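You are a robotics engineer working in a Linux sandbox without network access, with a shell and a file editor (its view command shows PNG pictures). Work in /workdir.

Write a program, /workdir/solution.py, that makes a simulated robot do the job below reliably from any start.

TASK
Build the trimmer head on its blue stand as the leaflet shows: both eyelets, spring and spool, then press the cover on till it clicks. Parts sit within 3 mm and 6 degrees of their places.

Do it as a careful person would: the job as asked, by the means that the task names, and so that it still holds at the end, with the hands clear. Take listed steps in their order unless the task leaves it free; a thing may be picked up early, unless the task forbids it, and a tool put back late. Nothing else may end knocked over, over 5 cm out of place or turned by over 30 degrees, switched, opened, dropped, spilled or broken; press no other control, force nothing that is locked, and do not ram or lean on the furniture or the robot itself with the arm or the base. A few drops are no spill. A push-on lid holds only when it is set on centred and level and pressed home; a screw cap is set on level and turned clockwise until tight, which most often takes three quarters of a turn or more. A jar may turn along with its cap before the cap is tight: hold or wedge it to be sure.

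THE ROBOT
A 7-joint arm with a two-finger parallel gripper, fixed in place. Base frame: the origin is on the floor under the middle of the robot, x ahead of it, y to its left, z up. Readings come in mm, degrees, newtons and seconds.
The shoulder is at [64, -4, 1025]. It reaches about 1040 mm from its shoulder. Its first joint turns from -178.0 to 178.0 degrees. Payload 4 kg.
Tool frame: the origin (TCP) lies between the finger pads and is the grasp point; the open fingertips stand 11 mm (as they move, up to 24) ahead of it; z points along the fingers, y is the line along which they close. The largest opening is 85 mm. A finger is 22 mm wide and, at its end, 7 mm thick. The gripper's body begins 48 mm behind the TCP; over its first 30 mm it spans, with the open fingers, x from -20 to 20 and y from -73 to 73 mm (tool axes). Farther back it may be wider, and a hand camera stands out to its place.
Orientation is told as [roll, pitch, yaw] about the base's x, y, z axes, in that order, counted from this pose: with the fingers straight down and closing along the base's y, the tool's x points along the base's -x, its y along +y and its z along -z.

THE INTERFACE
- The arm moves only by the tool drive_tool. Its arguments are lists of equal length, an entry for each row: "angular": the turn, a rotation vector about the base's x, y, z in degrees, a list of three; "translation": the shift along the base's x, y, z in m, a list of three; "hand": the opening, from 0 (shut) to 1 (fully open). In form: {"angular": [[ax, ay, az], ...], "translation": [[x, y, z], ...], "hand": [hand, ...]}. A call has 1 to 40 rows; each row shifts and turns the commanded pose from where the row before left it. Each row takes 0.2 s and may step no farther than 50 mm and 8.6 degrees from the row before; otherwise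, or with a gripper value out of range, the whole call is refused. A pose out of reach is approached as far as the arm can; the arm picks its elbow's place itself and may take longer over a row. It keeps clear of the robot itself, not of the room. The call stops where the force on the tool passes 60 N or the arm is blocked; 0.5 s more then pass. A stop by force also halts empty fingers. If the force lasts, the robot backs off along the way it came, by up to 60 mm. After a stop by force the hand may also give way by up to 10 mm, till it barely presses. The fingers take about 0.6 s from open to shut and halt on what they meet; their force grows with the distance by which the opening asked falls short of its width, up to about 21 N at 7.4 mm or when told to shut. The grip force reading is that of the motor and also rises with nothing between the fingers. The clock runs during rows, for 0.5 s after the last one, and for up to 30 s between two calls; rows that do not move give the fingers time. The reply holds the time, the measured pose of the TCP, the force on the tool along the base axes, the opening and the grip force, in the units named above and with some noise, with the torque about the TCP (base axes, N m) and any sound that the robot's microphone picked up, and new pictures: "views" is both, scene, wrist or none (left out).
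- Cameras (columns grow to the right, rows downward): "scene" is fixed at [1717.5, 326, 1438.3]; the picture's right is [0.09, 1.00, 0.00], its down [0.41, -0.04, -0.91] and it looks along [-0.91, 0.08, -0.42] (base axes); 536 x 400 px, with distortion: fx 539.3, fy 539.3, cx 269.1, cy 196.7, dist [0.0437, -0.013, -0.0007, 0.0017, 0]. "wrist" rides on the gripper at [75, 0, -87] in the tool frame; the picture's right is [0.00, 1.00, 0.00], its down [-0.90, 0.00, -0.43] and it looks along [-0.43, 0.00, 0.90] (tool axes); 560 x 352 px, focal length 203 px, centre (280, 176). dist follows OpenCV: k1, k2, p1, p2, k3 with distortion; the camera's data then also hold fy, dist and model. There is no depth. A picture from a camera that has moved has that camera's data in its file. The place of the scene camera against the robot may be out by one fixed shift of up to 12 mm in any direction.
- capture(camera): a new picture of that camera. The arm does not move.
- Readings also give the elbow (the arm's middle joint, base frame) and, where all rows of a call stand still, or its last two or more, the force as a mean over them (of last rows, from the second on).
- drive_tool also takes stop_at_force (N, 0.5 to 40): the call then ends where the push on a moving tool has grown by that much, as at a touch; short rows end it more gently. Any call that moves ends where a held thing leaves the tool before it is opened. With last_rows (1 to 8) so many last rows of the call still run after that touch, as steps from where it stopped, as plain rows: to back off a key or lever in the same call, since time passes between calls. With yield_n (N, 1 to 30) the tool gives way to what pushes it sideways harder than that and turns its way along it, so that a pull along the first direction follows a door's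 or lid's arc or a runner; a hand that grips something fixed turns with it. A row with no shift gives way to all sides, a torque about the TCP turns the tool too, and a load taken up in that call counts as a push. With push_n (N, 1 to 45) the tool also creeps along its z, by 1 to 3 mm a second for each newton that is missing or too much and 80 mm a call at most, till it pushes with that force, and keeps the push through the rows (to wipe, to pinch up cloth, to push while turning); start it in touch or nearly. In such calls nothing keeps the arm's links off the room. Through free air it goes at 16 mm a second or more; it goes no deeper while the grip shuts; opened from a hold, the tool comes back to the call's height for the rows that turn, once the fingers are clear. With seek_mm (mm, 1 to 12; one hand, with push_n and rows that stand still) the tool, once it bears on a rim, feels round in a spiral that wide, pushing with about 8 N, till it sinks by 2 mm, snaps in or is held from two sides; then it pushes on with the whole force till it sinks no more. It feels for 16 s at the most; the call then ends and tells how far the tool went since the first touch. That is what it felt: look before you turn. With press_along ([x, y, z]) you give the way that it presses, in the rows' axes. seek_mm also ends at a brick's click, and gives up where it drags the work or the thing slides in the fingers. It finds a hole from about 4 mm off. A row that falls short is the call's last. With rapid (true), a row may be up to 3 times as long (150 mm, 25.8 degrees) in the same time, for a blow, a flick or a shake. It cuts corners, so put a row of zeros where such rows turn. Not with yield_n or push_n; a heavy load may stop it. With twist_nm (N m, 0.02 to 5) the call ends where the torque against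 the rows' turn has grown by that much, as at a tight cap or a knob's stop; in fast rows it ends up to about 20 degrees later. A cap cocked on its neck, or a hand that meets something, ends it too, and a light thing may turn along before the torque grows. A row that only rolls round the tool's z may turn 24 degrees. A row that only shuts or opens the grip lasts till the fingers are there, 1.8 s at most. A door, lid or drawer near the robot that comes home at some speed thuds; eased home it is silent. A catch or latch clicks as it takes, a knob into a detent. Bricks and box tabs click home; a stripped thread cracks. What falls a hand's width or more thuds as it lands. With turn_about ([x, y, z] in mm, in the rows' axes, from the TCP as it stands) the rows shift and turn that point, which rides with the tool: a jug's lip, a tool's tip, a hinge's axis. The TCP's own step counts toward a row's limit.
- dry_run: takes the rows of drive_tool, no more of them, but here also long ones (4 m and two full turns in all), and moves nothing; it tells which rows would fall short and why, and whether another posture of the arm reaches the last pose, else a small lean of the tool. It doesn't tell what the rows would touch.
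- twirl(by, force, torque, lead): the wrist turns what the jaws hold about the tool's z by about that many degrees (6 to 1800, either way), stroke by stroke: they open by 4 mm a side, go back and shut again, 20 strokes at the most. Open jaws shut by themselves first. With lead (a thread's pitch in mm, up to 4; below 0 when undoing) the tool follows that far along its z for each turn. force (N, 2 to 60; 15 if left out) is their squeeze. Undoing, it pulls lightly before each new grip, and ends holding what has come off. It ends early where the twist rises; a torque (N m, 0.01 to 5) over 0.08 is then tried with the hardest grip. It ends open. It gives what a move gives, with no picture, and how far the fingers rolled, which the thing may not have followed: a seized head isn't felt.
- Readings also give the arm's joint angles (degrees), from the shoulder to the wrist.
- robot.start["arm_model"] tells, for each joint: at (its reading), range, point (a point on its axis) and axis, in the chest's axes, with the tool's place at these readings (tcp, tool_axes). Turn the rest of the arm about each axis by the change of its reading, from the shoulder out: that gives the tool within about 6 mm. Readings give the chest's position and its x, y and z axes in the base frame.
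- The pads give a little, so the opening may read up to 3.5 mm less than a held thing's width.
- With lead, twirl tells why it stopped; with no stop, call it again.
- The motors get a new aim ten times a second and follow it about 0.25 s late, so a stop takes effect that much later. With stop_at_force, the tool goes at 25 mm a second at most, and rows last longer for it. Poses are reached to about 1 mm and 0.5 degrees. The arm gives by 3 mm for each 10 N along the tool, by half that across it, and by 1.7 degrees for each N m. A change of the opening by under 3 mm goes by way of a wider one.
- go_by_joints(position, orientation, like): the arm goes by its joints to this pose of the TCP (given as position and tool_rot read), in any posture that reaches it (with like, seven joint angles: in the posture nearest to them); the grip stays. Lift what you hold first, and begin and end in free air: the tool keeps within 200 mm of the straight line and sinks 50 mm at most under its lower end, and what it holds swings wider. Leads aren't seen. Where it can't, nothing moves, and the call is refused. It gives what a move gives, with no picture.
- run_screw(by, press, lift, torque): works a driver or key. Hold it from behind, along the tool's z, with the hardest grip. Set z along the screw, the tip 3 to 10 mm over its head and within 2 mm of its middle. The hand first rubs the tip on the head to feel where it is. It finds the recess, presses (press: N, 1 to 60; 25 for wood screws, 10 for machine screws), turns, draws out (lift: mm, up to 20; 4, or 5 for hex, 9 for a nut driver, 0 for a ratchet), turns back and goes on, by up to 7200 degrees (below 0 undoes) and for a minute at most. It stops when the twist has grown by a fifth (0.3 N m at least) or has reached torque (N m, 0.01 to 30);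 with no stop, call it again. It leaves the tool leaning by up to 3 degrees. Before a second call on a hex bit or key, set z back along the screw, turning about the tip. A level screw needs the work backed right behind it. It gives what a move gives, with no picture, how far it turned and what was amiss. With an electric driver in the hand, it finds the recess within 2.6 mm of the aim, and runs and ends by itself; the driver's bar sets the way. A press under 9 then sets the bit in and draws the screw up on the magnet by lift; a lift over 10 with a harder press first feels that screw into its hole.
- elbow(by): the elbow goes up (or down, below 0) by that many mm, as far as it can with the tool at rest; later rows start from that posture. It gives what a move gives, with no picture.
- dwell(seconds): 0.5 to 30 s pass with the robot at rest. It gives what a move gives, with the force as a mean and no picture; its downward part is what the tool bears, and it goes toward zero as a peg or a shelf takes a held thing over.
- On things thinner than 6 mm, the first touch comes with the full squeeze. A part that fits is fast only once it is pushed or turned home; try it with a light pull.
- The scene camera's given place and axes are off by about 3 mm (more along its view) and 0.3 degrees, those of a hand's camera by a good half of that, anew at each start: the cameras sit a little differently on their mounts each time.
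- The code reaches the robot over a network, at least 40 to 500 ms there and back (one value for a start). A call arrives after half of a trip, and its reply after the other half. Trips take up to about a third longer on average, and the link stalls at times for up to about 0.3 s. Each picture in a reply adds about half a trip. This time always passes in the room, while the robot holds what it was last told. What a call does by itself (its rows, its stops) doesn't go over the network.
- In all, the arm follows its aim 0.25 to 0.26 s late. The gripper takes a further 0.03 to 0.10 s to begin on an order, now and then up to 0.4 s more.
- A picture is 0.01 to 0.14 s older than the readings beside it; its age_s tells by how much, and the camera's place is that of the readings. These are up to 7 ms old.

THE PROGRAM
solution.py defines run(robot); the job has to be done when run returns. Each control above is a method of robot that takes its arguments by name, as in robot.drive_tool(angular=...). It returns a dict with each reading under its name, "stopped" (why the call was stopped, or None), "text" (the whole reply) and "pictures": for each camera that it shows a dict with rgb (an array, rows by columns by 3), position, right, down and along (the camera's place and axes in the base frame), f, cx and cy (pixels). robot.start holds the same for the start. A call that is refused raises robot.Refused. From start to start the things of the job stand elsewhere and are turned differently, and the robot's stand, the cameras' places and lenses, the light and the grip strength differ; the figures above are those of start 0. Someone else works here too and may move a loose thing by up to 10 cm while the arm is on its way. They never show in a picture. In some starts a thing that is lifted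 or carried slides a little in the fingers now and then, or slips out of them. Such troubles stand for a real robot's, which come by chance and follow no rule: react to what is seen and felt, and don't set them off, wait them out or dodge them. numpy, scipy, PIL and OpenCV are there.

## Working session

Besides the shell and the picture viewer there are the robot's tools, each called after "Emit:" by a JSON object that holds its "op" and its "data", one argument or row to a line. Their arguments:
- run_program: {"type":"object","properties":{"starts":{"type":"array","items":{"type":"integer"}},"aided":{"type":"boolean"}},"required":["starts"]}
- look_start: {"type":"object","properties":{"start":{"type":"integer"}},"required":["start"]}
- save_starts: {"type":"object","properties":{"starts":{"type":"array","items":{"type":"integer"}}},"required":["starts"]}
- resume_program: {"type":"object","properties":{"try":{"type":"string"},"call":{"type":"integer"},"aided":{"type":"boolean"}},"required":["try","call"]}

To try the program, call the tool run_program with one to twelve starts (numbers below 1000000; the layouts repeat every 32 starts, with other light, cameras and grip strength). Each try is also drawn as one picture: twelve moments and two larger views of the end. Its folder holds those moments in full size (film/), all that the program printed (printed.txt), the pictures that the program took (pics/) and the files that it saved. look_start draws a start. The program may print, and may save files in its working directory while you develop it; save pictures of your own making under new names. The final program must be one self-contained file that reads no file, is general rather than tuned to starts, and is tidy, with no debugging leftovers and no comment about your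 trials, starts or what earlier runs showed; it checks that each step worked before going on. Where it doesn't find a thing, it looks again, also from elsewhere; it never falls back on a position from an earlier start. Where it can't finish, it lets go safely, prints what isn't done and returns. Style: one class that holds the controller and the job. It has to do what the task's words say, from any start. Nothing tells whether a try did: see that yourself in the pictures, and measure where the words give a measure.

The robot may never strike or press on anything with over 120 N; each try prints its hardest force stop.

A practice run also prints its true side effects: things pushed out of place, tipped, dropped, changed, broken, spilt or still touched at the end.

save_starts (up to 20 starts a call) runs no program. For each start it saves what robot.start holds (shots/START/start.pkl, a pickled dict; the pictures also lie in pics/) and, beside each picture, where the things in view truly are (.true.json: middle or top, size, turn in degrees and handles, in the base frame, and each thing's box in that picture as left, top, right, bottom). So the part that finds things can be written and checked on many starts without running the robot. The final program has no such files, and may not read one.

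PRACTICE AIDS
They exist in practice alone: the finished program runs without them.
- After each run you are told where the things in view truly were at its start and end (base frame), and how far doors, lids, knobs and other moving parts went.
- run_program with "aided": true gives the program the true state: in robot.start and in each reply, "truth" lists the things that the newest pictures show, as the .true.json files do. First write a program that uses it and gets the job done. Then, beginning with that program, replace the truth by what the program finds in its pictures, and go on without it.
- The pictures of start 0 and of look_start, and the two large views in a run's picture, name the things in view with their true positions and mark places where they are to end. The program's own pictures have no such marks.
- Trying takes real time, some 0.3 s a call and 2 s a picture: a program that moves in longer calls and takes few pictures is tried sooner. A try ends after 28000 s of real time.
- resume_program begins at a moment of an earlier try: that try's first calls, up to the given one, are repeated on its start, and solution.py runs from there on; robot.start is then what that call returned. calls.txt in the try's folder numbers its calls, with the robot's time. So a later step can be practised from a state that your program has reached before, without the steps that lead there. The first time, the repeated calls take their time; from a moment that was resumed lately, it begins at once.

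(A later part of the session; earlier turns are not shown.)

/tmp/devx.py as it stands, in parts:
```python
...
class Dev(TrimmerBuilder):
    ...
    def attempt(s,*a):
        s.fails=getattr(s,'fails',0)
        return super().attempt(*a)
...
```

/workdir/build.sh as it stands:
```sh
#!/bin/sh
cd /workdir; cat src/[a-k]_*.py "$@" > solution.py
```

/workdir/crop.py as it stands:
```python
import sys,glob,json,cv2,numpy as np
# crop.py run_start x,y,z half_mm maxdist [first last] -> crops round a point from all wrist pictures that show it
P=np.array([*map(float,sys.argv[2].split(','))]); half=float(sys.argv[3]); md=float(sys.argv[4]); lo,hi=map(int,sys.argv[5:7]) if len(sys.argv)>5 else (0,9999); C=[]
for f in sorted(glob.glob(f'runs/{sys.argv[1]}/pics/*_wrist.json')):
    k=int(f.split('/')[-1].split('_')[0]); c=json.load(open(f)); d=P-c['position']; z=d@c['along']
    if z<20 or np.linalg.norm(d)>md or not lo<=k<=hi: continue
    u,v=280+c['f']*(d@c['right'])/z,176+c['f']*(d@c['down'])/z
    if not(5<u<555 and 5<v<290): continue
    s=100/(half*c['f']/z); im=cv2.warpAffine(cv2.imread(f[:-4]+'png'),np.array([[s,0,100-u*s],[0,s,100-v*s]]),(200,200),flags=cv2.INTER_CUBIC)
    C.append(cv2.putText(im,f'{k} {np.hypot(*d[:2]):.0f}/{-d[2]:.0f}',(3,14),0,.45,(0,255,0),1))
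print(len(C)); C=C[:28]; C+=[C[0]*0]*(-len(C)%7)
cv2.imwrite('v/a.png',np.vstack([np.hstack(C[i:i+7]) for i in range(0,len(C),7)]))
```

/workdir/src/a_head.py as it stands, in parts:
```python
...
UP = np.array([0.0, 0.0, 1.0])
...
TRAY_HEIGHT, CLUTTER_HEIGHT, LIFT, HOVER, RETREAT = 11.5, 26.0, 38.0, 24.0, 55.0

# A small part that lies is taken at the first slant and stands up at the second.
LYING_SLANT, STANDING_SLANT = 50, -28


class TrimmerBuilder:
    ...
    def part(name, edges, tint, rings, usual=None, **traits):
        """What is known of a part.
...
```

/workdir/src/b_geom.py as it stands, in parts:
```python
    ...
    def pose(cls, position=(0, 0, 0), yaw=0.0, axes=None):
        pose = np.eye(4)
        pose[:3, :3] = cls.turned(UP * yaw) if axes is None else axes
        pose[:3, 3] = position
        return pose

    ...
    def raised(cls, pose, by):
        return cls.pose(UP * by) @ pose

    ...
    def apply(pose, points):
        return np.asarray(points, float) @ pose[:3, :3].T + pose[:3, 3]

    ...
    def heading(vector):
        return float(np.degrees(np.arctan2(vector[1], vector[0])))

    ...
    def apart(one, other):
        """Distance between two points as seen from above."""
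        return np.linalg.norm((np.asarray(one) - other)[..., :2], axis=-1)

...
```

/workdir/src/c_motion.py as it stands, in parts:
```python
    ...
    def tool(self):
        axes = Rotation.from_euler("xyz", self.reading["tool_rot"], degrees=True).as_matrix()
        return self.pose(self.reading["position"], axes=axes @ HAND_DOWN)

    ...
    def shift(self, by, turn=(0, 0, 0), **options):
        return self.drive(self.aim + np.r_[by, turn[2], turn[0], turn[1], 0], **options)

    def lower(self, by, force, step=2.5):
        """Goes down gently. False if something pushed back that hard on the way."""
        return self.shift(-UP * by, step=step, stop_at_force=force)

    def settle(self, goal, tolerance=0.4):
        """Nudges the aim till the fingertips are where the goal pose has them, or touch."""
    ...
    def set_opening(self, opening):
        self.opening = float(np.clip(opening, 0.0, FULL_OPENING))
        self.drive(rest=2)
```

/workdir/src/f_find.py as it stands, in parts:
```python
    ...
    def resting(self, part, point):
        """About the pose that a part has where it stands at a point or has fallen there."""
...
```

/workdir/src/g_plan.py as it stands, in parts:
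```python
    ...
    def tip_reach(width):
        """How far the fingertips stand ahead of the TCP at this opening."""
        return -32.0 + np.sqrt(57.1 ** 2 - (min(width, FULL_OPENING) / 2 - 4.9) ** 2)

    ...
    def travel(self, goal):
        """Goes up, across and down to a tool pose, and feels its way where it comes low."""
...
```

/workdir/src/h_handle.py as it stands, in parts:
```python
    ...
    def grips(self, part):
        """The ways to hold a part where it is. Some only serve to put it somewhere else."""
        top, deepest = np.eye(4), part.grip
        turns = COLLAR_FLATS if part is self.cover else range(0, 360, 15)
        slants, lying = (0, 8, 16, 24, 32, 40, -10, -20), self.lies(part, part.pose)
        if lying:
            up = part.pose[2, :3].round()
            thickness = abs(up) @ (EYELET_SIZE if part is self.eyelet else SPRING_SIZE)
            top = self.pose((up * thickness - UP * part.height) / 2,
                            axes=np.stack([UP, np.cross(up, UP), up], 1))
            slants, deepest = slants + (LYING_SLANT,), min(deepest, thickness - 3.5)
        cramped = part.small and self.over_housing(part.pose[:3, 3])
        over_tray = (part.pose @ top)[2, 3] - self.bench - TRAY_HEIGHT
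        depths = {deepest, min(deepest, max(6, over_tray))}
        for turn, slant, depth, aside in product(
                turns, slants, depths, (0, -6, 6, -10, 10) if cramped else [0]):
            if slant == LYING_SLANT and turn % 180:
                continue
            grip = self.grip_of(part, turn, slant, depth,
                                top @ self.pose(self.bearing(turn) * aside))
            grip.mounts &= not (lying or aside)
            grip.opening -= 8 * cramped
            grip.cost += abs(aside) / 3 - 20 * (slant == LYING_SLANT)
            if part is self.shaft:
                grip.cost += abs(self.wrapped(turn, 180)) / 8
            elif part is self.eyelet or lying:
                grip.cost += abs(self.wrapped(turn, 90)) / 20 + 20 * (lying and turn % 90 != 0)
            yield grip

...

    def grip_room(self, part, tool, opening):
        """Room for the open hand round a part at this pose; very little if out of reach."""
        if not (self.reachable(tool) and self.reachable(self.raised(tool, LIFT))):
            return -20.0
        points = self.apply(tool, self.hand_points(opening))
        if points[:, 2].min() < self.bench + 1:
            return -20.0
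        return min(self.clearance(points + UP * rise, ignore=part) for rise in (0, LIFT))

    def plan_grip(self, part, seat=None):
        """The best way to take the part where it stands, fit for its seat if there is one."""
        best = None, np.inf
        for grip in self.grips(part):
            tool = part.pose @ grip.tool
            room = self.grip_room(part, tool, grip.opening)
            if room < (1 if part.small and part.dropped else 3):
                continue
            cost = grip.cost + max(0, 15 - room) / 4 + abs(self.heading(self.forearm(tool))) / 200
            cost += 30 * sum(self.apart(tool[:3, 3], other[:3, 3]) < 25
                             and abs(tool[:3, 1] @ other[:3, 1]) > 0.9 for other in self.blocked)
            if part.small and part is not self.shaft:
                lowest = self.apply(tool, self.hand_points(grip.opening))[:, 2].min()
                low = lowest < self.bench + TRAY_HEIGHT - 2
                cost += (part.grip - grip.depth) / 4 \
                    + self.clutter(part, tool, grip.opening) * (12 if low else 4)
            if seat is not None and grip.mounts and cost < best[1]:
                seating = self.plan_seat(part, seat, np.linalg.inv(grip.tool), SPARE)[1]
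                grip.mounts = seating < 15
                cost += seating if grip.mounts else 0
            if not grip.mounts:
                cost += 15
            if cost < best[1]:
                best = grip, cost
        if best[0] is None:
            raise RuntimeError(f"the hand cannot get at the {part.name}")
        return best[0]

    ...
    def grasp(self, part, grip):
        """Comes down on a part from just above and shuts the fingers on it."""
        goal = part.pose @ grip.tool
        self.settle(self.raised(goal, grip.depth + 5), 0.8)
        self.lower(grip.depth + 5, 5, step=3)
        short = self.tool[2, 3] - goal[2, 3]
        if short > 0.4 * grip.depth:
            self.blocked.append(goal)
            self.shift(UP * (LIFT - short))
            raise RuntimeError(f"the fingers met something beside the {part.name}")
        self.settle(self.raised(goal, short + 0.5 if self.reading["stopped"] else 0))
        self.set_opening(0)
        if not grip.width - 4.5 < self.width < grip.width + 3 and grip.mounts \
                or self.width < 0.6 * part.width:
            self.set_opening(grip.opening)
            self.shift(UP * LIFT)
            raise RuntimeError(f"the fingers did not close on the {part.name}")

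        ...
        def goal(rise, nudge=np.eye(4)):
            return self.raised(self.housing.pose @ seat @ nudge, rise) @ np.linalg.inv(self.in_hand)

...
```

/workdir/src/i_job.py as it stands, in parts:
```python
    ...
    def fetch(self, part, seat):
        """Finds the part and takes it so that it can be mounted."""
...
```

Emit:
{"op": "run_program", "data": {
  "starts": [347,348,322,324,326,327,329,330,332,333,335,336],
  "aided": true
}}

```text
start 347: the program ran to its end; ended at 532 s after 294 calls; force stops 0; side effects: none; picture: runs/042_start347/film.png
truly, at the start (base frame, mm): trimmer head stand middle [413.0, 403.0, 846.0], turned -47.0 degrees; line eyelet middle [676.0, 240.0, 813.0], turned 77.0 degrees; line eyelet middle [713.0, 274.0, 813.0], turned 91.0 degrees; feed spring middle [674.0, 53.0, 811.0], turned 1.0 degrees; line spool middle [626.0, 321.0, 835.0], turned -59.0 degrees; head cover middle [782.0, 116.0, 822.0], turned -142.0 degrees; trimmer head leaflet middle [231.0, 680.0, 933.0], turned -48.0 degrees
truly, at the end (base frame, mm): trimmer head stand middle [413.0, 403.0, 846.0], turned -47.0 degrees; line eyelet middle [377.0, 441.0, 873.0], turned 134.0 degrees; line spool middle [413.0, 402.0, 881.0], turned -34.0 degrees; head cover middle [413.0, 403.0, 885.0], turned -46.0 degrees; file handle middle [714.0, 486.0, 814.0], turned -48.0 degrees; filing kit lid middle [728.0, 441.0, 826.0], turned to -0.0 degrees (shut 0.0, open 120.0); filing kit pack middle [728.0, 442.0, 808.0], turned -47.0 degrees; round file middle [765.0, 465.0, 812.0], turned 133.0 degrees; round file middle [770.0, 471.0, 812.0], turned 133.0 degrees; flat file middle [780.0, 472.0, 817.0], turned -47.0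 degrees; depth gauge middle [767.0, 393.0, 805.0], turned -45.0 degrees; left guide roller middle [780.0, 421.0, 809.0], turned to -36000.0 degrees (shut -36000.0, open 36000.0); trimmer head leaflet middle [231.0, 680.0, 933.0], turned -48.0 degrees; blue head parts tray middle [676.0, 214.0, 810.0], turned -42.0 degrees; roller guide middle [789.0, 411.0, 808.0], turned -47.0 degrees; right guide roller middle [799.0, 401.0, 809.0], turned to -36000.0 degrees (shut -36000.0, open 36000.0)
truly, parts that move: filing kit lid turns from 0 (shut) to 120 (open) degrees: -0 at the start, -0 to -0 on the way, -0 at the end; left guide roller turns from -36000 (shut) to 36000 (open) degrees: -36000 at the start, -36000 to -36000 on the way, -36000 at the end; right guide roller turns from -36000 (shut) to 36000 (open) degrees: -36000 at the start, -36000 to -36000 on the way, -36000 at the end
Setback: the spool slipped out of the fingers. done 5 calls 294 pics 65 real 716 j3 44 F 3

start 348: the program ran to its end; ended at 555 s after 283 calls; force stops 0; side effects: none; picture: runs/042_start348/film.png
truly, at the start (base frame, mm): trimmer head stand middle [296.0, 517.0, 846.0], turned 93.0 degrees; line eyelet middle [312.0, 347.0, 809.0], turned 1.0 degrees; line eyelet middle [645.0, 278.0, 813.0], turned -69.0 degrees; feed spring middle [597.0, 306.0, 815.0], turned 94.0 degrees; line spool middle [491.0, 365.0, 835.0], turned -55.0 degrees; head cover middle [548.0, 223.0, 822.0], turned -129.0 degrees
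truly, at the end (base frame, mm): trimmer head stand middle [318.0, 578.0, 846.0], turned 91.0 degrees; line eyelet middle [319.0, 526.0, 873.0], turned -89.0 degrees; line eyelet middle [317.0, 630.0, 873.0], turned -89.0 degrees; line spool middle [318.0, 578.0, 881.0], turned -39.0 degrees; head cover middle [318.0, 578.0, 885.0], turned -88.0 degrees; trimmer head leaflet middle [37.0, 783.0, 933.0], turned -45.0 degrees; file handle middle [537.0, 592.0, 814.0], turned -48.0 degrees; filing kit lid middle [551.0, 547.0, 826.0], turned to -0.0 degrees (shut 0.0, open 120.0); filing kit pack middle [551.0, 548.0, 808.0], turned -47.0 degrees; round file middle [588.0, 571.0, 812.0], turned 133.0 degrees; tuning screwdriver middle [213.0, 892.0, 803.0], turned -50.0 degrees; round file middle [593.0, 577.0, 812.0], turned 133.0 degrees; flat file middle [603.0, 578.0, 817.0], turned -47.0 degrees; depth gauge middle [590.0, 499.0, 805.0], turned -45.0 degrees; left guide roller middle [603.0, 527.0, 809.0], turned to -36000.0 degrees (shut -36000.0, open 36000.0); roller guide middle [613.0, 517.0, 808.0], turned -47.0 degrees
truly, parts that move: filing kit lid turns from 0 (shut) to 120 (open) degrees: -0 at the start, -0 to -0 on the way, -0 at the end; right guide roller turns from -36000 (shut) to 36000 (open) degrees: -36000 at the start, -36000 to -36000 on the way, -36000 at the end; left guide roller turns from -36000 (shut) to 36000 (open) degrees: -36000 at the start, -36000 to -36000 on the way, -36000 at the end
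 done 5 calls 283 pics 61 real 714 j3 53 F 11

start 322: the program ran to its end; ended at 575 s after 267 calls; force stops 0; side effects: none; picture: runs/042_start322/film.png
truly, at the start (base frame, mm): trimmer head stand middle [454.0, 398.0, 846.0], turned -139.0 degrees; line eyelet middle [520.0, 481.0, 809.0], turned 75.0 degrees; line eyelet middle [728.0, 293.0, 809.0], turned -66.0 degrees; feed spring middle [630.0, 201.0, 815.0], turned 71.0 degrees; line spool middle [612.0, 290.0, 835.0], turned -47.0 degrees; head cover middle [720.0, 170.0, 824.0], turned -47.0 degrees; blue head parts tray middle [649.0, 214.0, 810.0], turned -47.0 degrees; filing kit lid middle [728.0, 441.0, 826.0], turned to -0.0 degrees (shut 0.0, open 120.0); file handle middle [714.0, 486.0, 814.0], turned -48.0 degrees; filing kit pack middle [728.0, 442.0, 808.0], turned -47.0 degrees; depth gauge middle [767.0, 393.0, 805.0], turned -45.0 degrees; trimmer head leaflet middle [245.0, 668.0, 933.0], turned -47.0 degrees; round file middle [765.0, 465.0, 812.0], turned 133.0 degrees; left guide roller middle [780.0, 421.0, 809.0], turned to -36000.0 degrees (shut -36000.0, open 36000.0); round file middle [770.0, 471.0, 812.0], turned 133.0 degrees; flat file middle [780.0, 472.0, 817.0], turned -47.0 degrees
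truly, at the end (base frame, mm): trimmer head stand middle [454.0, 398.0, 846.0], turned -139.0 degrees; line eyelet middle [493.0, 433.0, 873.0], turned 41.0 degrees; line spool middle [453.0, 398.0, 881.0], turned -37.0 degrees; head cover middle [454.0, 398.0, 885.0], turned 41.0 degrees; filing kit lid middle [728.0, 441.0, 826.0], turned to -0.0 degrees (shut 0.0, open 120.0); file handle middle [714.0, 486.0, 814.0], turned -48.0 degrees; filing kit pack middle [728.0, 442.0, 808.0], turned -47.0 degrees; blue head parts tray middle [649.0, 214.0, 810.0], turned -47.0 degrees; round file middle [765.0, 465.0, 812.0], turned 133.0 degrees; depth gauge middle [767.0, 393.0, 805.0], turned -45.0 degrees; round file middle [770.0, 471.0, 812.0], turned 133.0 degrees; flat file middle [780.0, 472.0, 817.0], turned -47.0 degrees; left guide roller middle [780.0, 421.0, 809.0], turned to -36000.0 degrees (shut -36000.0, open 36000.0); roller guide middle [789.0, 411.0, 808.0], turned -47.0 degrees; right guide roller middle [799.0, 401.0, 809.0], turned to -36000.0 degrees (shut -36000.0, open 36000.0); flange nut middle [838.0, 273.0, 804.0], turned -45.0 degrees
truly, parts that move: filing kit lid turns from 0 (shut) to 120 (open) degrees: -0 at the start, -0 to -0 on the way, -0 at the end; left guide roller turns from -36000 (shut) to 36000 (open) degrees: -36000 at the start, -36000 to -36000 on the way, -36000 at the end; right guide roller turns from -36000 (shut) to 36000 (open) degrees: -36000 at the start, -36000 to -36000 on the way, -36000 at the end
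 done 5 calls 267 pics 52 real 713 j3 52 F 4

start 324: the program ran to its end; ended at 543 s after 261 calls; force stops 0; side effects: none; picture: runs/042_start324/film.png
truly, at the start (base frame, mm): trimmer head stand middle [479.0, 294.0, 846.0], turned 63.0 degrees; line eyelet middle [636.0, 270.0, 809.0], turned 89.0 degrees; line eyelet middle [650.0, 55.0, 813.0], turned -18.0 degrees; feed spring middle [543.0, 202.0, 811.0], turned 65.0 degrees; line spool middle [693.0, 169.0, 835.0], turned 82.0 degrees; head cover middle [835.0, -12.0, 821.0], turned 93.0 degrees
truly, at the end (base frame, mm): trimmer head stand middle [479.0, 294.0, 846.0], turned 63.0 degrees; line eyelet middle [455.0, 248.0, 873.0], turned -117.0 degrees; line spool middle [479.0, 295.0, 881.0], turned 105.0 degrees; head cover middle [479.0, 294.0, 885.0], turned 63.0 degrees; file handle middle [749.0, 380.0, 814.0], turned -48.0 degrees; filing kit lid middle [763.0, 335.0, 826.0], turned to -0.0 degrees (shut 0.0, open 120.0); filing kit pack middle [764.0, 335.0, 808.0], turned -47.0 degrees; round file middle [800.0, 359.0, 812.0], turned 133.0 degrees; round file middle [806.0, 365.0, 812.0], turned 133.0 degrees; flat file middle [816.0, 365.0, 817.0], turned -47.0 degrees; depth gauge middle [802.0, 287.0, 805.0], turned -45.0 degrees; left guide roller middle [815.0, 315.0, 809.0], turned to -36000.0 degrees (shut -36000.0, open 36000.0); roller guide middle [825.0, 305.0, 808.0], turned -47.0 degrees; right guide roller middle [834.0, 295.0, 809.0], turned to -36000.0 degrees (shut -36000.0, open 36000.0); trimmer head leaflet middle [248.0, 566.0, 933.0], turned -37.0 degrees; blue head parts tray middle [711.0, 96.0, 810.0], turned -45.0 degrees
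truly, parts that move: filing kit lid turns from 0 (shut) to 120 (open) degrees: -0 at the start, -0 to -0 on the way, -0 at the end; left guide roller turns from -36000 (shut) to 36000 (open) degrees: -36000 at the start, -36000 to -36000 on the way, -36000 at the end; right guide roller turns from -36000 (shut) to 36000 (open) degrees: -36000 at the start, -36000 to -36000 on the way, -36000 at the end
 done 5 calls 260 pics 52 real 675 j3 41 F 4

start 326: the program ran to its end; ended at 554 s after 326 calls; force stops 0; side effects: none; picture: runs/042_start326/film.png
truly, at the start (base frame, mm): trimmer head stand middle [378.0, 296.0, 846.0], turned 2.0 degrees; line eyelet middle [457.0, 421.0, 809.0], turned -81.0 degrees; line eyelet middle [495.0, 348.0, 809.0], turned -105.0 degrees; feed spring middle [571.0, 13.0, 811.0], turned 84.0 degrees; line spool middle [563.0, 206.0, 835.0], turned -45.0 degrees; head cover middle [725.0, 110.0, 821.0], turned 106.0 degrees; blue head parts tray middle [605.0, 131.0, 810.0], turned -45.0 degrees
truly, at the end (base frame, mm): trimmer head stand middle [378.0, 296.0, 846.0], turned 2.0 degrees; line eyelet middle [430.0, 298.0, 873.0], turned 2.0 degrees; line spool middle [379.0, 297.0, 881.0], turned -14.0 degrees; head cover middle [378.0, 296.0, 885.0], turned -178.0 degrees; filing kit lid middle [657.0, 370.0, 826.0], turned to -0.0 degrees (shut 0.0, open 120.0); blue head parts tray middle [605.0, 131.0, 810.0], turned -45.0 degrees; file handle middle [643.0, 415.0, 814.0], turned -48.0 degrees; filing kit pack middle [657.0, 371.0, 808.0], turned -47.0 degrees; depth gauge middle [696.0, 322.0, 805.0], turned -45.0 degrees; round file middle [694.0, 395.0, 812.0], turned 133.0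 degrees; left guide roller middle [709.0, 350.0, 809.0], turned to -36000.0 degrees (shut -36000.0, open 36000.0); round file middle [700.0, 400.0, 812.0], turned 133.0 degrees; flat file middle [709.0, 401.0, 817.0], turned -47.0 degrees; roller guide middle [719.0, 340.0, 808.0], turned -47.0 degrees; right guide roller middle [728.0, 330.0, 809.0], turned to -36000.0 degrees (shut -36000.0, open 36000.0); flange nut middle [767.0, 202.0, 804.0], turned -45.0 degrees
truly, parts that move: filing kit lid turns from 0 (shut) to 120 (open) degrees: -0 at the start, -0 to -0 on the way, -0 at the end; right guide roller turns from -36000 (shut) to 36000 (open) degrees: -36000 at the start, -36000 to -36000 on the way, -36000 at the end; left guide roller turns from -36000 (shut) to 36000 (open) degrees: -36000 at the start, -36000 to -36000 on the way, -36000 at the end
Setback: the cover slipped out of the fingers. done 5 calls 325 pics 68 real 714 j3 54 F 4

start 327: the program ran to its end; ended at 572 s after 293 calls; force stops 0; side effects: none; picture: runs/042_start327/film.png
truly, at the start (base frame, mm): trimmer head stand middle [555.0, 319.0, 846.0], turned 132.0 degrees; line eyelet middle [442.0, 279.0, 809.0], turned 174.0 degrees; line eyelet middle [496.0, 154.0, 809.0], turned -154.0 degrees; feed spring middle [747.0, -24.0, 815.0], turned 56.0 degrees; line spool middle [713.0, 152.0, 835.0], turned 138.0 degrees; head cover middle [821.0, 64.0, 823.0], turned -153.0 degrees; trimmer head leaflet middle [279.0, 498.0, 933.0], turned -44.0 degrees
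truly, at the end (base frame, mm): trimmer head stand middle [555.0, 319.0, 846.0], turned 132.0 degrees; line eyelet middle [520.0, 358.0, 873.0], turned -48.0 degrees; line eyelet middle [590.0, 281.0, 873.0], turned -47.0 degrees; feed spring middle [745.0, 44.0, 815.0], turned 69.0 degrees; line spool middle [713.0, 152.0, 835.0], turned 138.0 degrees; head cover middle [821.0, 64.0, 823.0], turned -153.0 degrees; blue head parts tray middle [713.0, 99.0, 810.0], turned -49.0 degrees; flange nut middle [898.0, 127.0, 804.0], turned -25.0 degrees; flange nut middle [873.0, 166.0, 804.0], turned -45.0 degrees; spark plug middle [939.0, 195.0, 807.0], turned 35.0 degrees; spark plug middle [969.0, 157.0, 807.0], turned 51.0 degrees; depth gauge middle [803.0, 287.0, 805.0], turned -45.0 degrees; right guide roller middle [834.0, 294.0, 809.0], turned to -36000.0 degrees (shut -36000.0, open 36000.0); air filter middle [1011.0, 92.0, 809.0], turned -35.0 degrees; roller guide middle [825.0, 305.0, 808.0], turned -48.0 degrees; left guide roller middle [816.0, 315.0, 809.0], turned to -36000.0 degrees (shut -36000.0, open 36000.0)
truly, parts that move: filing kit lid turns from 0 (shut) to 120 (open) degrees: -0 at the start, -0 to -0 on the way, -0 at the end; left guide roller turns from -36000 (shut) to 36000 (open) degrees: -36000 at the start, -36000 to -36000 on the way, -36000 at the end; right guide roller turns from -36000 (shut) to 36000 (open) degrees: -36000 at the start, -36000 to -36000 on the way, -36000 at the end
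GAVE UP
Setback: the spring is no longer where it was. Setback: the fingers met something beside the spring. Setback: the fingers met something beside the spring. Setback: the fingers met something beside the spring. Setback: the fingers met something beside the spring. Setback: the fingers met something beside the spring. done 2 calls 290 pics 78 real 707 j3 55 F 2

start 329: the program ran to its end; ended at 470 s after 281 calls; force stops 0; side effects: none; picture: runs/042_start329/film.png
truly, at the start (base frame, mm): trimmer head stand middle [469.0, 419.0, 846.0], turned 7.0 degrees; line eyelet middle [502.0, 216.0, 809.0], turned -69.0 degrees; line eyelet middle [564.0, 226.0, 813.0], turned 77.0 degrees; feed spring middle [706.0, 85.0, 815.0], turned 166.0 degrees; line spool middle [620.0, 284.0, 835.0], turned 56.0 degrees; head cover middle [825.0, 131.0, 821.0], turned 44.0 degrees
truly, at the end (base frame, mm): trimmer head stand middle [469.0, 419.0, 846.0], turned 7.0 degrees; line eyelet middle [521.0, 425.0, 873.0], turned 7.0 degrees; line spool middle [469.0, 419.0, 881.0], turned 79.0 degrees; head cover middle [469.0, 419.0, 885.0], turned 7.0 degrees; file handle middle [714.0, 486.0, 814.0], turned -48.0 degrees; filing kit lid middle [728.0, 441.0, 826.0], turned to -0.0 degrees (shut 0.0, open 120.0); filing kit pack middle [728.0, 441.0, 808.0], turned -48.0 degrees; round file middle [765.0, 465.0, 812.0], turned 133.0 degrees; round file middle [770.0, 470.0, 812.0], turned 132.0 degrees; flat file middle [780.0, 471.0, 817.0], turned -48.0 degrees; depth gauge middle [767.0, 393.0, 805.0], turned -45.0 degrees; left guide roller middle [780.0, 421.0, 809.0], turned to -36000.0 degrees (shut -36000.0, open 36000.0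); roller guide middle [790.0, 411.0, 808.0], turned -48.0 degrees; right guide roller middle [799.0, 400.0, 809.0], turned to -36000.0 degrees (shut -36000.0, open 36000.0); trimmer head leaflet middle [200.0, 693.0, 933.0], turned -52.0 degrees; tuning screwdriver middle [390.0, 786.0, 803.0], turned -50.0 degrees
truly, parts that move: filing kit lid turns from 0 (shut) to 120 (open) degrees: -0 at the start, -0 to -0 on the way, -0 at the end; left guide roller turns from -36000 (shut) to 36000 (open) degrees: -36000 at the start, -36000 to -36000 on the way, -36000 at the end; right guide roller turns from -36000 (shut) to 36000 (open) degrees: -36000 at the start, -36000 to -36000 on the way, -36000 at the end
 done 5 calls 280 pics 52 real 613 j3 63 F 4

start 330: the program ran to its end; ended at 510 s after 266 calls; force stops 0; side effects: none; picture: runs/042_start330/film.png
truly, at the start (base frame, mm): trimmer head stand middle [485.0, 292.0, 846.0], turned -59.0 degrees; line eyelet middle [410.0, 175.0, 809.0], turned 89.0 degrees; line eyelet middle [681.0, 19.0, 813.0], turned -164.0 degrees; feed spring middle [357.0, 266.0, 811.0], turned 161.0 degrees; line spool middle [668.0, 127.0, 835.0], turned -148.0 degrees; head cover middle [789.0, -46.0, 821.0], turned -70.0 degrees; blue head parts tray middle [675.0, 69.0, 810.0], turned -45.0 degrees
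truly, at the end (base frame, mm): trimmer head stand middle [485.0, 292.0, 846.0], turned -59.0 degrees; line eyelet middle [458.0, 336.0, 873.0], turned 121.0 degrees; line eyelet middle [511.0, 247.0, 873.0], turned -59.0 degrees; line spool middle [485.0, 292.0, 881.0], turned -132.0 degrees; head cover middle [485.0, 292.0, 885.0], turned -59.0 degrees; file handle middle [714.0, 345.0, 814.0], turned -48.0 degrees; filing kit lid middle [728.0, 300.0, 826.0], turned to -0.0 degrees (shut 0.0, open 120.0); filing kit pack middle [728.0, 300.0, 808.0], turned -47.0 degrees; round file middle [765.0, 324.0, 812.0], turned 133.0 degrees; round file middle [770.0, 329.0, 812.0], turned 133.0 degrees; flat file middle [780.0, 330.0, 817.0], turned -47.0 degrees; trimmer head leaflet middle [240.0, 530.0, 933.0], turned -50.0 degrees; depth gauge middle [767.0, 252.0, 805.0], turned -45.0 degrees; left guide roller middle [780.0, 280.0, 809.0], turned to -36000.0 degrees (shut -36000.0, open 36000.0); roller guide middle [790.0, 269.0, 808.0], turned -47.0 degrees; right guide roller middle [799.0, 259.0, 809.0], turned to -36000.0 degrees (shut -36000.0, open 36000.0)
truly, parts that move: filing kit lid turns from 0 (shut) to 120 (open) degrees: -0 at the start, -0 to -0 on the way, -0 at the end; left guide roller turns from -36000 (shut) to 36000 (open) degrees: -36000 at the start, -36000 to -36000 on the way, -36000 at the end; right guide roller turns from -36000 (shut) to 36000 (open) degrees: -36000 at the start, -36000 to -36000 on the way, -36000 at the end
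 done 5 calls 265 pics 52 real 670 j3 54 F 3

start 332: the program ran to its end; ended at 474 s after 279 calls; force stops 0; side effects: none; picture: runs/042_start332/film.png
truly, at the start (base frame, mm): trimmer head stand middle [456.0, 377.0, 846.0], turned -44.0 degrees; line eyelet middle [601.0, 317.0, 813.0], turned -31.0 degrees; line eyelet middle [828.0, 220.0, 809.0], turned 121.0 degrees; feed spring middle [666.0, 89.0, 815.0], turned -29.0 degrees; line spool middle [640.0, 259.0, 835.0], turned 127.0 degrees; head cover middle [731.0, 151.0, 824.0], turned -46.0 degrees
truly, at the end (base frame, mm): trimmer head stand middle [456.0, 377.0, 846.0], turned -44.0 degrees; line eyelet middle [493.0, 341.0, 873.0], turned -44.0 degrees; line spool middle [456.0, 377.0, 881.0], turned 143.0 degrees; head cover middle [456.0, 377.0, 885.0], turned -44.0 degrees; trimmer head leaflet middle [257.0, 642.0, 933.0], turned -42.0 degrees; file handle middle [714.0, 486.0, 814.0], turned -48.0 degrees; filing kit lid middle [728.0, 441.0, 826.0], turned to -0.0 degrees (shut 0.0, open 120.0); filing kit pack middle [728.0, 441.0, 808.0], turned -48.0 degrees; round file middle [765.0, 465.0, 812.0], turned 133.0 degrees; round file middle [770.0, 470.0, 812.0], turned 132.0 degrees; flat file middle [780.0, 471.0, 817.0], turned -48.0 degrees; depth gauge middle [767.0, 393.0, 805.0], turned -45.0 degrees; blue head parts tray middle [660.0, 193.0, 810.0], turned -46.0 degrees; roller guide middle [790.0, 411.0, 808.0], turned -48.0 degrees; tuning screwdriver middle [390.0, 786.0, 803.0], turned -50.0 degrees
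truly, parts that move: filing kit lid turns from 0 (shut) to 120 (open) degrees: -0 at the start, -0 to -0 on the way, -0 at the end; right guide roller turns from -36000 (shut) to 36000 (open) degrees: -36000 at the start, -36000 to -36000 on the way, -36000 at the end; left guide roller turns from -36000 (shut) to 36000 (open) degrees: -36000 at the start, -36000 to -36000 on the way, -36000 at the end
 done 5 calls 278 pics 59 real 623 j3 55 F 2

start 333: the program ran to its end; ended at 567 s after 296 calls; force stops 0; side effects: none; picture: runs/042_start333/film.png
truly, at the start (base frame, mm): trimmer head stand middle [489.0, 281.0, 846.0], turned -43.0 degrees; line eyelet middle [701.0, 177.0, 809.0], turned 2.0 degrees; line eyelet middle [574.0, 77.0, 813.0], turned -142.0 degrees; feed spring middle [416.0, 225.0, 811.0], turned 53.0 degrees; line spool middle [631.0, 114.0, 835.0], turned -48.0 degrees; head cover middle [802.0, -35.0, 822.0], turned 68.0 degrees; trimmer head leaflet middle [219.0, 538.0, 933.0], turned -50.0 degrees; tuning screwdriver middle [390.0, 644.0, 803.0], turned -50.0 degrees
truly, at the end (base frame, mm): trimmer head stand middle [489.0, 281.0, 846.0], turned -43.0 degrees; line eyelet middle [527.0, 246.0, 873.0], turned 137.0 degrees; line spool middle [489.0, 282.0, 881.0], turned -30.0 degrees; head cover middle [489.0, 281.0, 885.0], turned 137.0 degrees; filing kit lid middle [728.0, 300.0, 826.0], turned to -0.0 degrees (shut 0.0, open 120.0); file handle middle [714.0, 345.0, 814.0], turned -48.0 degrees; filing kit pack middle [728.0, 300.0, 808.0], turned -47.0 degrees; depth gauge middle [767.0, 252.0, 805.0], turned -45.0 degrees; round file middle [765.0, 324.0, 812.0], turned 133.0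 degrees; round file middle [770.0, 329.0, 812.0], turned 133.0 degrees; flat file middle [780.0, 330.0, 817.0], turned -47.0 degrees; left guide roller middle [780.0, 280.0, 809.0], turned to -36000.0 degrees (shut -36000.0, open 36000.0); roller guide middle [790.0, 269.0, 808.0], turned -47.0 degrees; right guide roller middle [799.0, 259.0, 809.0], turned to -36000.0 degrees (shut -36000.0, open 36000.0); blue head parts tray middle [668.0, 38.0, 810.0], turned -48.0 degrees; flange nut middle [838.0, 131.0, 804.0], turned -45.0 degrees
truly, parts that move: filing kit lid turns from 0 (shut) to 120 (open) degrees: -0 at the start, -0 to -0 on the way, -0 at the end; left guide roller turns from -36000 (shut) to 36000 (open) degrees: -36000 at the start, -36000 to -36000 on the way, -36000 at the end; right guide roller turns from -36000 (shut) to 36000 (open) degrees: -36000 at the start, -36000 to -36000 on the way, -36000 at the end
 done 5 calls 296 pics 59 real 714 j3 50 F 3

start 335: the program ran to its end; ended at 606 s after 332 calls; force stops 0; side effects: none; picture: runs/042_start335/film.png
truly, at the start (base frame, mm): trimmer head stand middle [312.0, 529.0, 846.0], turned 28.0 degrees; line eyelet middle [459.0, 217.0, 813.0], turned 34.0 degrees; line eyelet middle [636.0, 337.0, 809.0], turned 101.0 degrees; feed spring middle [413.0, 472.0, 811.0], turned -126.0 degrees; line spool middle [458.0, 361.0, 835.0], turned -49.0 degrees; head cover middle [581.0, 190.0, 821.0], turned -123.0 degrees; blue head parts tray middle [493.0, 283.0, 810.0], turned -49.0 degrees; filing kit lid middle [551.0, 547.0, 826.0], turned to -0.0 degrees (shut 0.0, open 120.0); depth gauge middle [590.0, 499.0, 805.0], turned -45.0 degrees; filing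 kit pack middle [552.0, 547.0, 808.0], turned -48.0 degrees; flange nut middle [661.0, 378.0, 804.0], turned -45.0 degrees; file handle middle [537.0, 592.0, 814.0], turned -48.0 degrees; roller guide middle [613.0, 517.0, 808.0], turned -48.0 degrees; flange nut middle [686.0, 339.0, 804.0], turned -25.0 degrees
truly, at the end (base frame, mm): trimmer head stand middle [312.0, 529.0, 846.0], turned 28.0 degrees; line eyelet middle [358.0, 553.0, 873.0], turned -152.0 degrees; line eyelet middle [266.0, 504.0, 873.0], turned -152.0 degrees; line spool middle [313.0, 528.0, 881.0], turned -36.0 degrees; head cover middle [312.0, 529.0, 885.0], turned -152.0 degrees; filing kit lid middle [551.0, 547.0, 826.0], turned to -0.0 degrees (shut 0.0, open 120.0); file handle middle [537.0, 592.0, 814.0], turned -48.0 degrees; filing kit pack middle [552.0, 547.0, 808.0], turned -48.0 degrees; round file middle [588.0, 571.0, 812.0], turned 133.0 degrees; depth gauge middle [590.0, 499.0, 805.0], turned -45.0 degrees; round file middle [594.0, 576.0, 812.0], turned 132.0 degrees; flat file middle [604.0, 577.0, 817.0], turned -48.0 degrees; left guide roller middle [603.0, 527.0, 809.0], turned to -36000.0 degrees (shut -36000.0, open 36000.0); roller guide middle [613.0, 517.0, 808.0], turned -48.0 degrees; right guide roller middle [622.0, 506.0, 809.0], turned to -36000.0 degrees (shut -36000.0, open 36000.0); blue head parts tray middle [493.0, 283.0, 810.0], turned -49.0 degrees
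truly, parts that move: filing kit lid turns from 0 (shut) to 120 (open) degrees: -0 at the start, -0 to -0 on the way, -0 at the end; right guide roller turns from -36000 (shut) to 36000 (open) degrees: -36000 at the start, -36000 to -36000 on the way, -36000 at the end; left guide roller turns from -36000 (shut) to 36000 (open) degrees: -36000 at the start, -36000 to -36000 on the way, -36000 at the end; grease gun plunger slides from 0 (shut) to 13 (open) mm: -0 at the start, -0 to -0 on the way, -0 at the end; bench scale tare button slides from 0 (shut) to 2 (open) mm: -0 at the start, -0 to -0 on the way, -0 at the end
Setback: the eyelet is no longer where it was. done 5 calls 331 pics 76 real 771 j3 43 F 10

start 336: the program ran to its end; ended at 635 s after 335 calls; force stops 0; side effects: none; picture: runs/042_start336/film.png
truly, at the start (base frame, mm): trimmer head stand middle [461.0, 270.0, 846.0], turned -13.0 degrees; line eyelet middle [799.0, 60.0, 813.0], turned 75.0 degrees; line eyelet middle [618.0, -40.0, 809.0], turned 177.0 degrees; feed spring middle [484.0, 80.0, 811.0], turned -163.0 degrees; line spool middle [675.0, 111.0, 835.0], turned -134.0 degrees; head cover middle [753.0, -53.0, 821.0], turned -143.0 degrees; trimmer head leaflet middle [191.0, 542.0, 933.0], turned -49.0 degrees
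truly, at the end (base frame, mm): trimmer head stand middle [446.0, 337.0, 846.0], turned -8.0 degrees; line eyelet middle [498.0, 330.0, 873.0], turned -8.0 degrees; line spool middle [446.0, 338.0, 881.0], turned -112.0 degrees; head cover middle [446.0, 337.0, 885.0], turned -9.0 degrees; file handle middle [714.0, 345.0, 814.0], turned -48.0 degrees; filing kit lid middle [728.0, 300.0, 826.0], turned to -0.0 degrees (shut 0.0, open 120.0); filing kit pack middle [728.0, 300.0, 808.0], turned -47.0 degrees; round file middle [765.0, 324.0, 812.0], turned 133.0 degrees; round file middle [770.0, 329.0, 812.0], turned 133.0 degrees; flat file middle [780.0, 330.0, 817.0], turned -47.0 degrees; depth gauge middle [767.0, 252.0, 805.0], turned -45.0 degrees; left guide roller middle [780.0, 280.0, 809.0], turned to -36000.0 degrees (shut -36000.0, open 36000.0); roller guide middle [790.0, 269.0, 808.0], turned -47.0 degrees; right guide roller middle [799.0, 259.0, 809.0], turned to -36000.0 degrees (shut -36000.0, open 36000.0); blue head parts tray middle [681.0, 70.0, 810.0], turned -44.0 degrees; tuning screwdriver middle [390.0, 644.0, 803.0], turned -50.0 degrees
truly, parts that move: filing kit lid turns from 0 (shut) to 120 (open) degrees: -0 at the start, -0 to -0 on the way, -0 at the end; left guide roller turns from -36000 (shut) to 36000 (open) degrees: -36000 at the start, -36000 to -36000 on the way, -36000 at the end; right guide roller turns from -36000 (shut) to 36000 (open) degrees: -36000 at the start, -36000 to -36000 on the way, -36000 at the end
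Setback: the cover slipped out of the fingers. done 5 calls 334 pics 75 real 806 j3 40 F 3
```

```bash
cd /workdir; grep "take\|Setb\|inspect spring\|stop\|last\|placed\|survey [cs]" runs/042_start327/trace.txt | awk '/spring/{f=1} f' | sed 's/\[ */[/g; s/  */ /g; s/^ //; s/ c[0-9]* / /; s/stopped in row \([0-9]*\): the force on the tool changed.*/touch r\1/; s/ rel .*//' | grep -v "survey" | cut -c1-125; python crop.py 042_start327 745,44,826 45 190 200 9999
```

```text
#31 inspect spring sup 0.90 [747.4 -24.7 824.5] y0.0 t0.0 ERR [0.4 -0.7 -1.5] yaw -56.0 tilt0
#31 take spring slant 0 turn 180 d12 True [747.4 -24.7 824.5] y0.0 t0.0 ERR [0.4 -0.7 -1.5] yaw -56.0 tilt0
#32 last spring 0.02 [748.4 -23.7 825.5]
Setback: the spring is no longer where it was.
#39 inspect spring sup 0.10 [736.6 -34. 824.5] y0.0 t0.0 ERR [-8.4 -78. -1.5] yaw -69.0 tilt0
#44 inspect spring sup 0.91 [744.7 43.9 824.5] y0.0 t0.0 ERR [-0.3 -0.1 -1.5] yaw -69.0 tilt0
#44 take spring slant 0 turn -165 d12 True [744.7 43.9 824.5] y0.0 t0.0 ERR [-0.3 -0.1 -1.5] yaw -69.0 tilt0
#45 last spring 0.90 [744.7 42.9 827.5]
#45 stop [745.8 43. 843.6] F [-0.8, 0.2, 0.5] w 35.9 touch r6
Setback: the fingers met something beside the spring.
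#52 inspect spring sup 0.90 [745.8 43.5 824.5] y0.0 t0.0 ERR [0.8 -0.5 -1.5] yaw -69.0 tilt0
#52 take spring slant 0 turn -165 d12 True [745.8 43.5 824.5] y0.0 t0.0 ERR [0.8 -0.5 -1.5] yaw -69.0 tilt0
#53 last spring 0.90 [745.8 43.5 829.5]
#53 stop [745.3 43.1 843.9] F [-0.6, -0.2, 0.5] w 35.9 touch r6
Setback: the fingers met something beside the spring.
#60 inspect spring sup 0.89 [745.7 42.4 824.5] y0.0 t0.0 ERR [0.7 -1.6 -1.5] yaw -69.0 tilt0
#60 take spring slant 0 turn -165 d12 True [745.7 42.4 824.5] y0.0 t0.0 ERR [0.7 -1.6 -1.5] yaw -69.0 tilt0
#61 last spring 0.90 [745.7 43.4 829.5]
#61 stop [746. 41.9 843.8] F [-0.5, -0.8, 1.2] w 35.9 touch r6
Setback: the fingers met something beside the spring.
#68 inspect spring sup 0.90 [744.9 42.9 824.5] y0.0 t0.0 ERR [-0.1 -1.1 -1.5] yaw -69.0 tilt0
#68 take spring slant 40 turn 165 d12 True [744.9 42.9 824.5] y0.0 t0.0 ERR [-0.1 -1.1 -1.5] yaw -69.0 tilt0
#69 last spring 0.85 [745.9 43.9 826.5]
#69 stop [730.5 46.6 845.6] F [-0.5, -1.1, 1.2] w 35.9 touch r6
Setback: the fingers met something beside the spring.
#76 inspect spring sup 0.91 [745.8 43.9 824.5] y0.0 t0.0 ERR [0.8 -0.1 -1.5] yaw -69.0 tilt0
#76 take spring slant 0 turn -165 d12 True [745.8 43.9 824.5] y0.0 t0.0 ERR [0.8 -0.1 -1.5] yaw -69.0 tilt0
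#77 last spring 0.90 [744.8 42.9 828.5]
#77 stop [745.2 43. 843.6] F [-0.7, -0.8, 1.0] w 35.9 touch r6
Setback: the fingers met something beside the spring.
10
```

View /workdir/v/a.png

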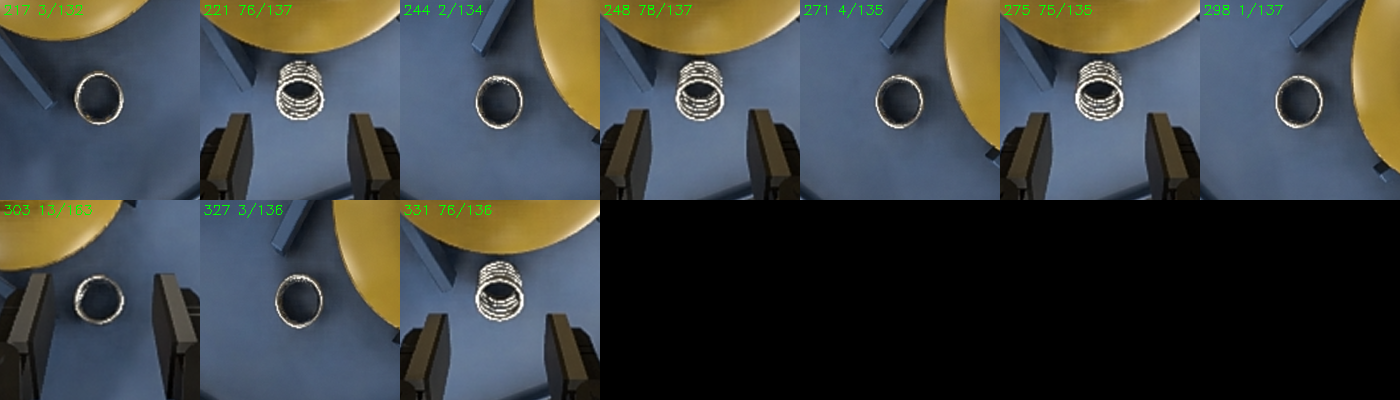

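```bash
cd /workdir; python - <<'E'
def sub(p,a,b):
    s=open(p).read(); assert s.count(a)==1,(p,a,s.count(a)); open(p,'w').write(s.replace(a,b))
p='src/h_handle.py'
sub(p,'''            cost += 30 * sum(self.apart(tool[:3, 3], other[:3, 3]) < 25
                             and abs(tool[:3, 1] @ other[:3, 1]) > 0.9 for other in self.blocked)
''','''            cost += 30 * self.obstruction(tool, grip.opening)
''')
sub(p,'''    def grip_room(self''','''    def fingertips(self, tool, opening):
        return self.apply(tool, [(0, side * (opening / 2 + 4), self.tip_reach(opening))
                                 for side in (1, -1)])

    def obstruction(self, tool, opening):
        """How near the fingertips would come to where they have met something before."""
        tips = self.fingertips(tool, opening)
        return sum(np.exp(-(self.apart(tips, spot).min() / 9) ** 2) / 2
                   for spot in self.blocked if tips[0, 2] < spot[2] - 2)

    def grip_room(self''')
sub(p,'''        depths = {deepest, min(deepest, max(6, over_tray))}
''','''        depths = {deepest, min(deepest, max(6, over_tray)), PINCH if part.small else deepest}
''')
sub(p,'''            grip.mounts &= not (lying or aside)
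''','''            grip.mounts &= not (lying or aside or depth == PINCH)
''')
sub(p,'''        self.lower(grip.depth + 5, 5, step=3)
        short = self.tool[2, 3] - goal[2, 3]
        if short > 0.4 * grip.depth:
            self.blocked.append(goal)
            self.shift(UP * (LIFT - short))
''','''        self.lower(grip.depth + 5, 5, step=3)
        short = self.tool[2, 3] - goal[2, 3]
        if short > 0.4 * grip.depth:
            self.shift(UP * 3, step=3)
            self.set_opening(grip.width + 5)
            self.lower(self.tool[2, 3] - goal[2, 3], 5, step=3)
            short = self.tool[2, 3] - goal[2, 3]
        if short > 0.4 * grip.depth:
            self.blocked.extend(self.fingertips(self.tool, grip.opening))
            self.set_opening(grip.opening)
            self.shift(UP * (LIFT - short))
''')
sub('src/a_head.py','''# A small part that lies is taken at the first slant and stands up at the second.
LYING_SLANT, STANDING_SLANT = 50, -28
''','''# A small part that lies is taken at the first slant and stands up at the second.
# One that is hemmed in is pinched only so deep.
LYING_SLANT, STANDING_SLANT, PINCH = 50, -28, 4.5
''')
E
sed -n '/def grasp/,/def take/p' src/h_handle.py
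```

```text
    def grasp(self, part, grip):
        """Comes down on a part from just above and shuts the fingers on it."""
        goal = part.pose @ grip.tool
        self.settle(self.raised(goal, grip.depth + 5), 0.8)
        self.lower(grip.depth + 5, 5, step=3)
        short = self.tool[2, 3] - goal[2, 3]
        if short > 0.4 * grip.depth:
            self.shift(UP * 3, step=3)
            self.set_opening(grip.width + 5)
            self.lower(self.tool[2, 3] - goal[2, 3], 5, step=3)
            short = self.tool[2, 3] - goal[2, 3]
        if short > 0.4 * grip.depth:
            self.blocked.extend(self.fingertips(self.tool, grip.opening))
            self.set_opening(grip.opening)
            self.shift(UP * (LIFT - short))
            raise RuntimeError(f"the fingers met something beside the {part.name}")
        self.settle(self.raised(goal, short + 0.5 if self.reading["stopped"] else 0))
        self.set_opening(0)
        if not grip.width - 4.5 < self.width < grip.width + 3 and grip.mounts \
                or self.width < 0.6 * part.width:
            self.set_opening(grip.opening)
            self.shift(UP * LIFT)
            raise RuntimeError(f"the fingers did not close on the {part.name}")

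    def take(self, part, grip):
```

```bash
cd /workdir; python - <<'E'
def sub(p,a,b):
    s=open(p).read(); assert s.count(a)==1,(p,a,s.count(a)); open(p,'w').write(s.replace(a,b))
p='src/h_handle.py'
sub(p,'''            self.blocked.extend(self.fingertips(self.tool, grip.opening))
            self.set_opening(grip.opening)
''','''            self.blocked.extend(self.fingertips(self.tool, grip.opening))
''')
sub(p,'''        self.set_opening(0)
        if not grip.width - 4.5 < self.width < grip.width + 3 and grip.mounts \\
                or self.width < 0.6 * part.width:
            self.set_opening(grip.opening)
''','''        opening = self.opening
        self.set_opening(0)
        if not grip.width - 4.5 < self.width < grip.width + 3 and grip.mounts \\
                or self.width < 0.6 * part.width:
            self.set_opening(opening)
''')
E
cat > src/exp10.py <<'E'

# practice only: stand the spring, then an eyelet, between the cover and a tray rib, and fetch them from there
def plant(s,p,xy,yaw):
    s.fetch(p,p.seats[0])
    t=s.tool; t=s.pose(yaw=yaw-s.heading(-t[:3,0]))@t
    t[:3,3]=0; t[:3,3]=np.r_[xy,s.bench+4+p.height]-(t@s.in_hand)[:3,3]
    s.travel(s.raised(t,LIFT)); s.settle(s.raised(t,20)); s.lower(24,3,step=2)
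    s.held=None; s.set_opening(s.width+4); s.shift(UP*50); p.pose=s.resting(p,np.r_[xy,0]); print('Planted',p.name)
def build(s):
    s.attempt(s.calibrate); s.eyelet.mounted=True
    s.attempt(plant,s,s.spring,(745,44),-178); s.attempt(s.mount,s.spring)
    s.attempt(plant,s,s.eyelet,(745,48),-178); s.attempt(s.mount,s.eyelet)
Dev.build=build
E
cat src/dev.py src/exp10.py > /tmp/devx.py; ./build.sh /tmp/devx.py; python -c "import solution"
```

```text
(no output)
```

Emit:
{"op": "run_program", "data": {
  "starts": [7,39],
  "aided": true
}}

```text
start 7: the program ran to its end; ended at 511 s after 265 calls; force stops 0; side effects: none; picture: runs/043_start7/film.png
truly, at the start (base frame, mm): trimmer head stand middle [555.0, 319.0, 846.0], turned 132.0 degrees; line eyelet middle [442.0, 279.0, 809.0], turned 174.0 degrees; line eyelet middle [496.0, 154.0, 809.0], turned -154.0 degrees; feed spring middle [747.0, -24.0, 815.0], turned 56.0 degrees; line spool middle [713.0, 152.0, 835.0], turned 138.0 degrees; head cover middle [821.0, 64.0, 823.0], turned -153.0 degrees; blue head parts tray middle [713.0, 99.0, 810.0], turned -49.0 degrees
truly, at the end (base frame, mm): trimmer head stand middle [555.0, 319.0, 846.0], turned 132.0 degrees; line eyelet middle [520.0, 357.0, 873.0], turned 133.0 degrees; line eyelet middle [590.0, 281.0, 873.0], turned -48.0 degrees; feed spring middle [555.0, 320.0, 856.0], turned 70.0 degrees; line spool middle [713.0, 157.0, 835.0], turned 138.0 degrees; head cover middle [821.0, 70.0, 823.0], turned -153.0 degrees; file handle middle [749.0, 380.0, 814.0], turned -48.0 degrees; filing kit lid middle [763.0, 335.0, 826.0], turned to -0.0 degrees (shut 0.0, open 120.0); filing kit pack middle [764.0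, 335.0, 808.0], turned -47.0 degrees; round file middle [800.0, 359.0, 812.0], turned 133.0 degrees; round file middle [806.0, 365.0, 812.0], turned 133.0 degrees; trimmer head leaflet middle [279.0, 498.0, 933.0], turned -44.0 degrees; flat file middle [816.0, 365.0, 817.0], turned -47.0 degrees; depth gauge middle [802.0, 287.0, 805.0], turned -45.0 degrees; left guide roller middle [815.0, 315.0, 809.0], turned to -36000.0 degrees (shut -36000.0, open 36000.0); roller guide middle [825.0, 305.0, 808.0], turned -47.0 degrees
truly, parts that move: filing kit lid turns from 0 (shut) to 120 (open) degrees: -0 at the start, -0 to -0 on the way, -0 at the end; left guide roller turns from -36000 (shut) to 36000 (open) degrees: -36000 at the start, -36000 to -36000 on the way, -36000 at the end; right guide roller turns from -36000 (shut) to 36000 (open) degrees: -36000 at the start, -36000 to -36000 on the way, -36000 at the end
Planted spring Planted eyelet Setback: the eyelet is no longer where it was. done 0 calls 263 pics 53 real 532 j3 37 F 10

start 39: the program ran to its end; ended at 392 s after 230 calls; force stops 0; side effects: none; picture: runs/043_start39/film.png
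truly, at the start (base frame, mm): trimmer head stand middle [555.0, 319.0, 846.0], turned 132.0 degrees; line eyelet middle [442.0, 279.0, 809.0], turned 174.0 degrees; line eyelet middle [496.0, 154.0, 809.0], turned -154.0 degrees; feed spring middle [747.0, -24.0, 815.0], turned 56.0 degrees; line spool middle [713.0, 152.0, 835.0], turned 138.0 degrees; head cover middle [821.0, 64.0, 823.0], turned -153.0 degrees
truly, at the end (base frame, mm): trimmer head stand middle [555.0, 319.0, 846.0], turned 132.0 degrees; line eyelet middle [519.0, 358.0, 873.0], turned -48.0 degrees; line eyelet middle [590.0, 282.0, 873.0], turned -48.0 degrees; feed spring middle [556.0, 320.0, 856.0], turned 59.0 degrees; line spool middle [713.0, 155.0, 835.0], turned 138.0 degrees; head cover middle [821.0, 67.0, 823.0], turned -153.0 degrees; file handle middle [749.0, 380.0, 814.0], turned -48.0 degrees; filing kit lid middle [763.0, 335.0, 826.0], turned to -0.0 degrees (shut 0.0, open 120.0); filing kit pack middle [764.0, 335.0, 808.0], turned -47.0 degrees; round file middle [800.0, 359.0, 812.0], turned 133.0 degrees; round file middle [806.0, 365.0, 812.0], turned 133.0 degrees; trimmer head leaflet middle [279.0, 498.0, 933.0], turned -44.0 degrees; flat file middle [816.0, 365.0, 817.0], turned -47.0 degrees; depth gauge middle [802.0, 287.0, 805.0], turned -45.0 degrees; left guide roller middle [815.0, 315.0, 809.0], turned to -36000.0 degrees (shut -36000.0, open 36000.0); roller guide middle [825.0, 305.0, 808.0], turned -47.0 degrees
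truly, parts that move: filing kit lid turns from 0 (shut) to 120 (open) degrees: -0 at the start, -0 to -0 on the way, -0 at the end; left guide roller turns from -36000 (shut) to 36000 (open) degrees: -36000 at the start, -36000 to -36000 on the way, -36000 at the end; right guide roller turns from -36000 (shut) to 36000 (open) degrees: -36000 at the start, -36000 to -36000 on the way, -36000 at the end
Planted spring Planted eyelet done 0 calls 229 pics 40 real 434 j3 47 F 9
```

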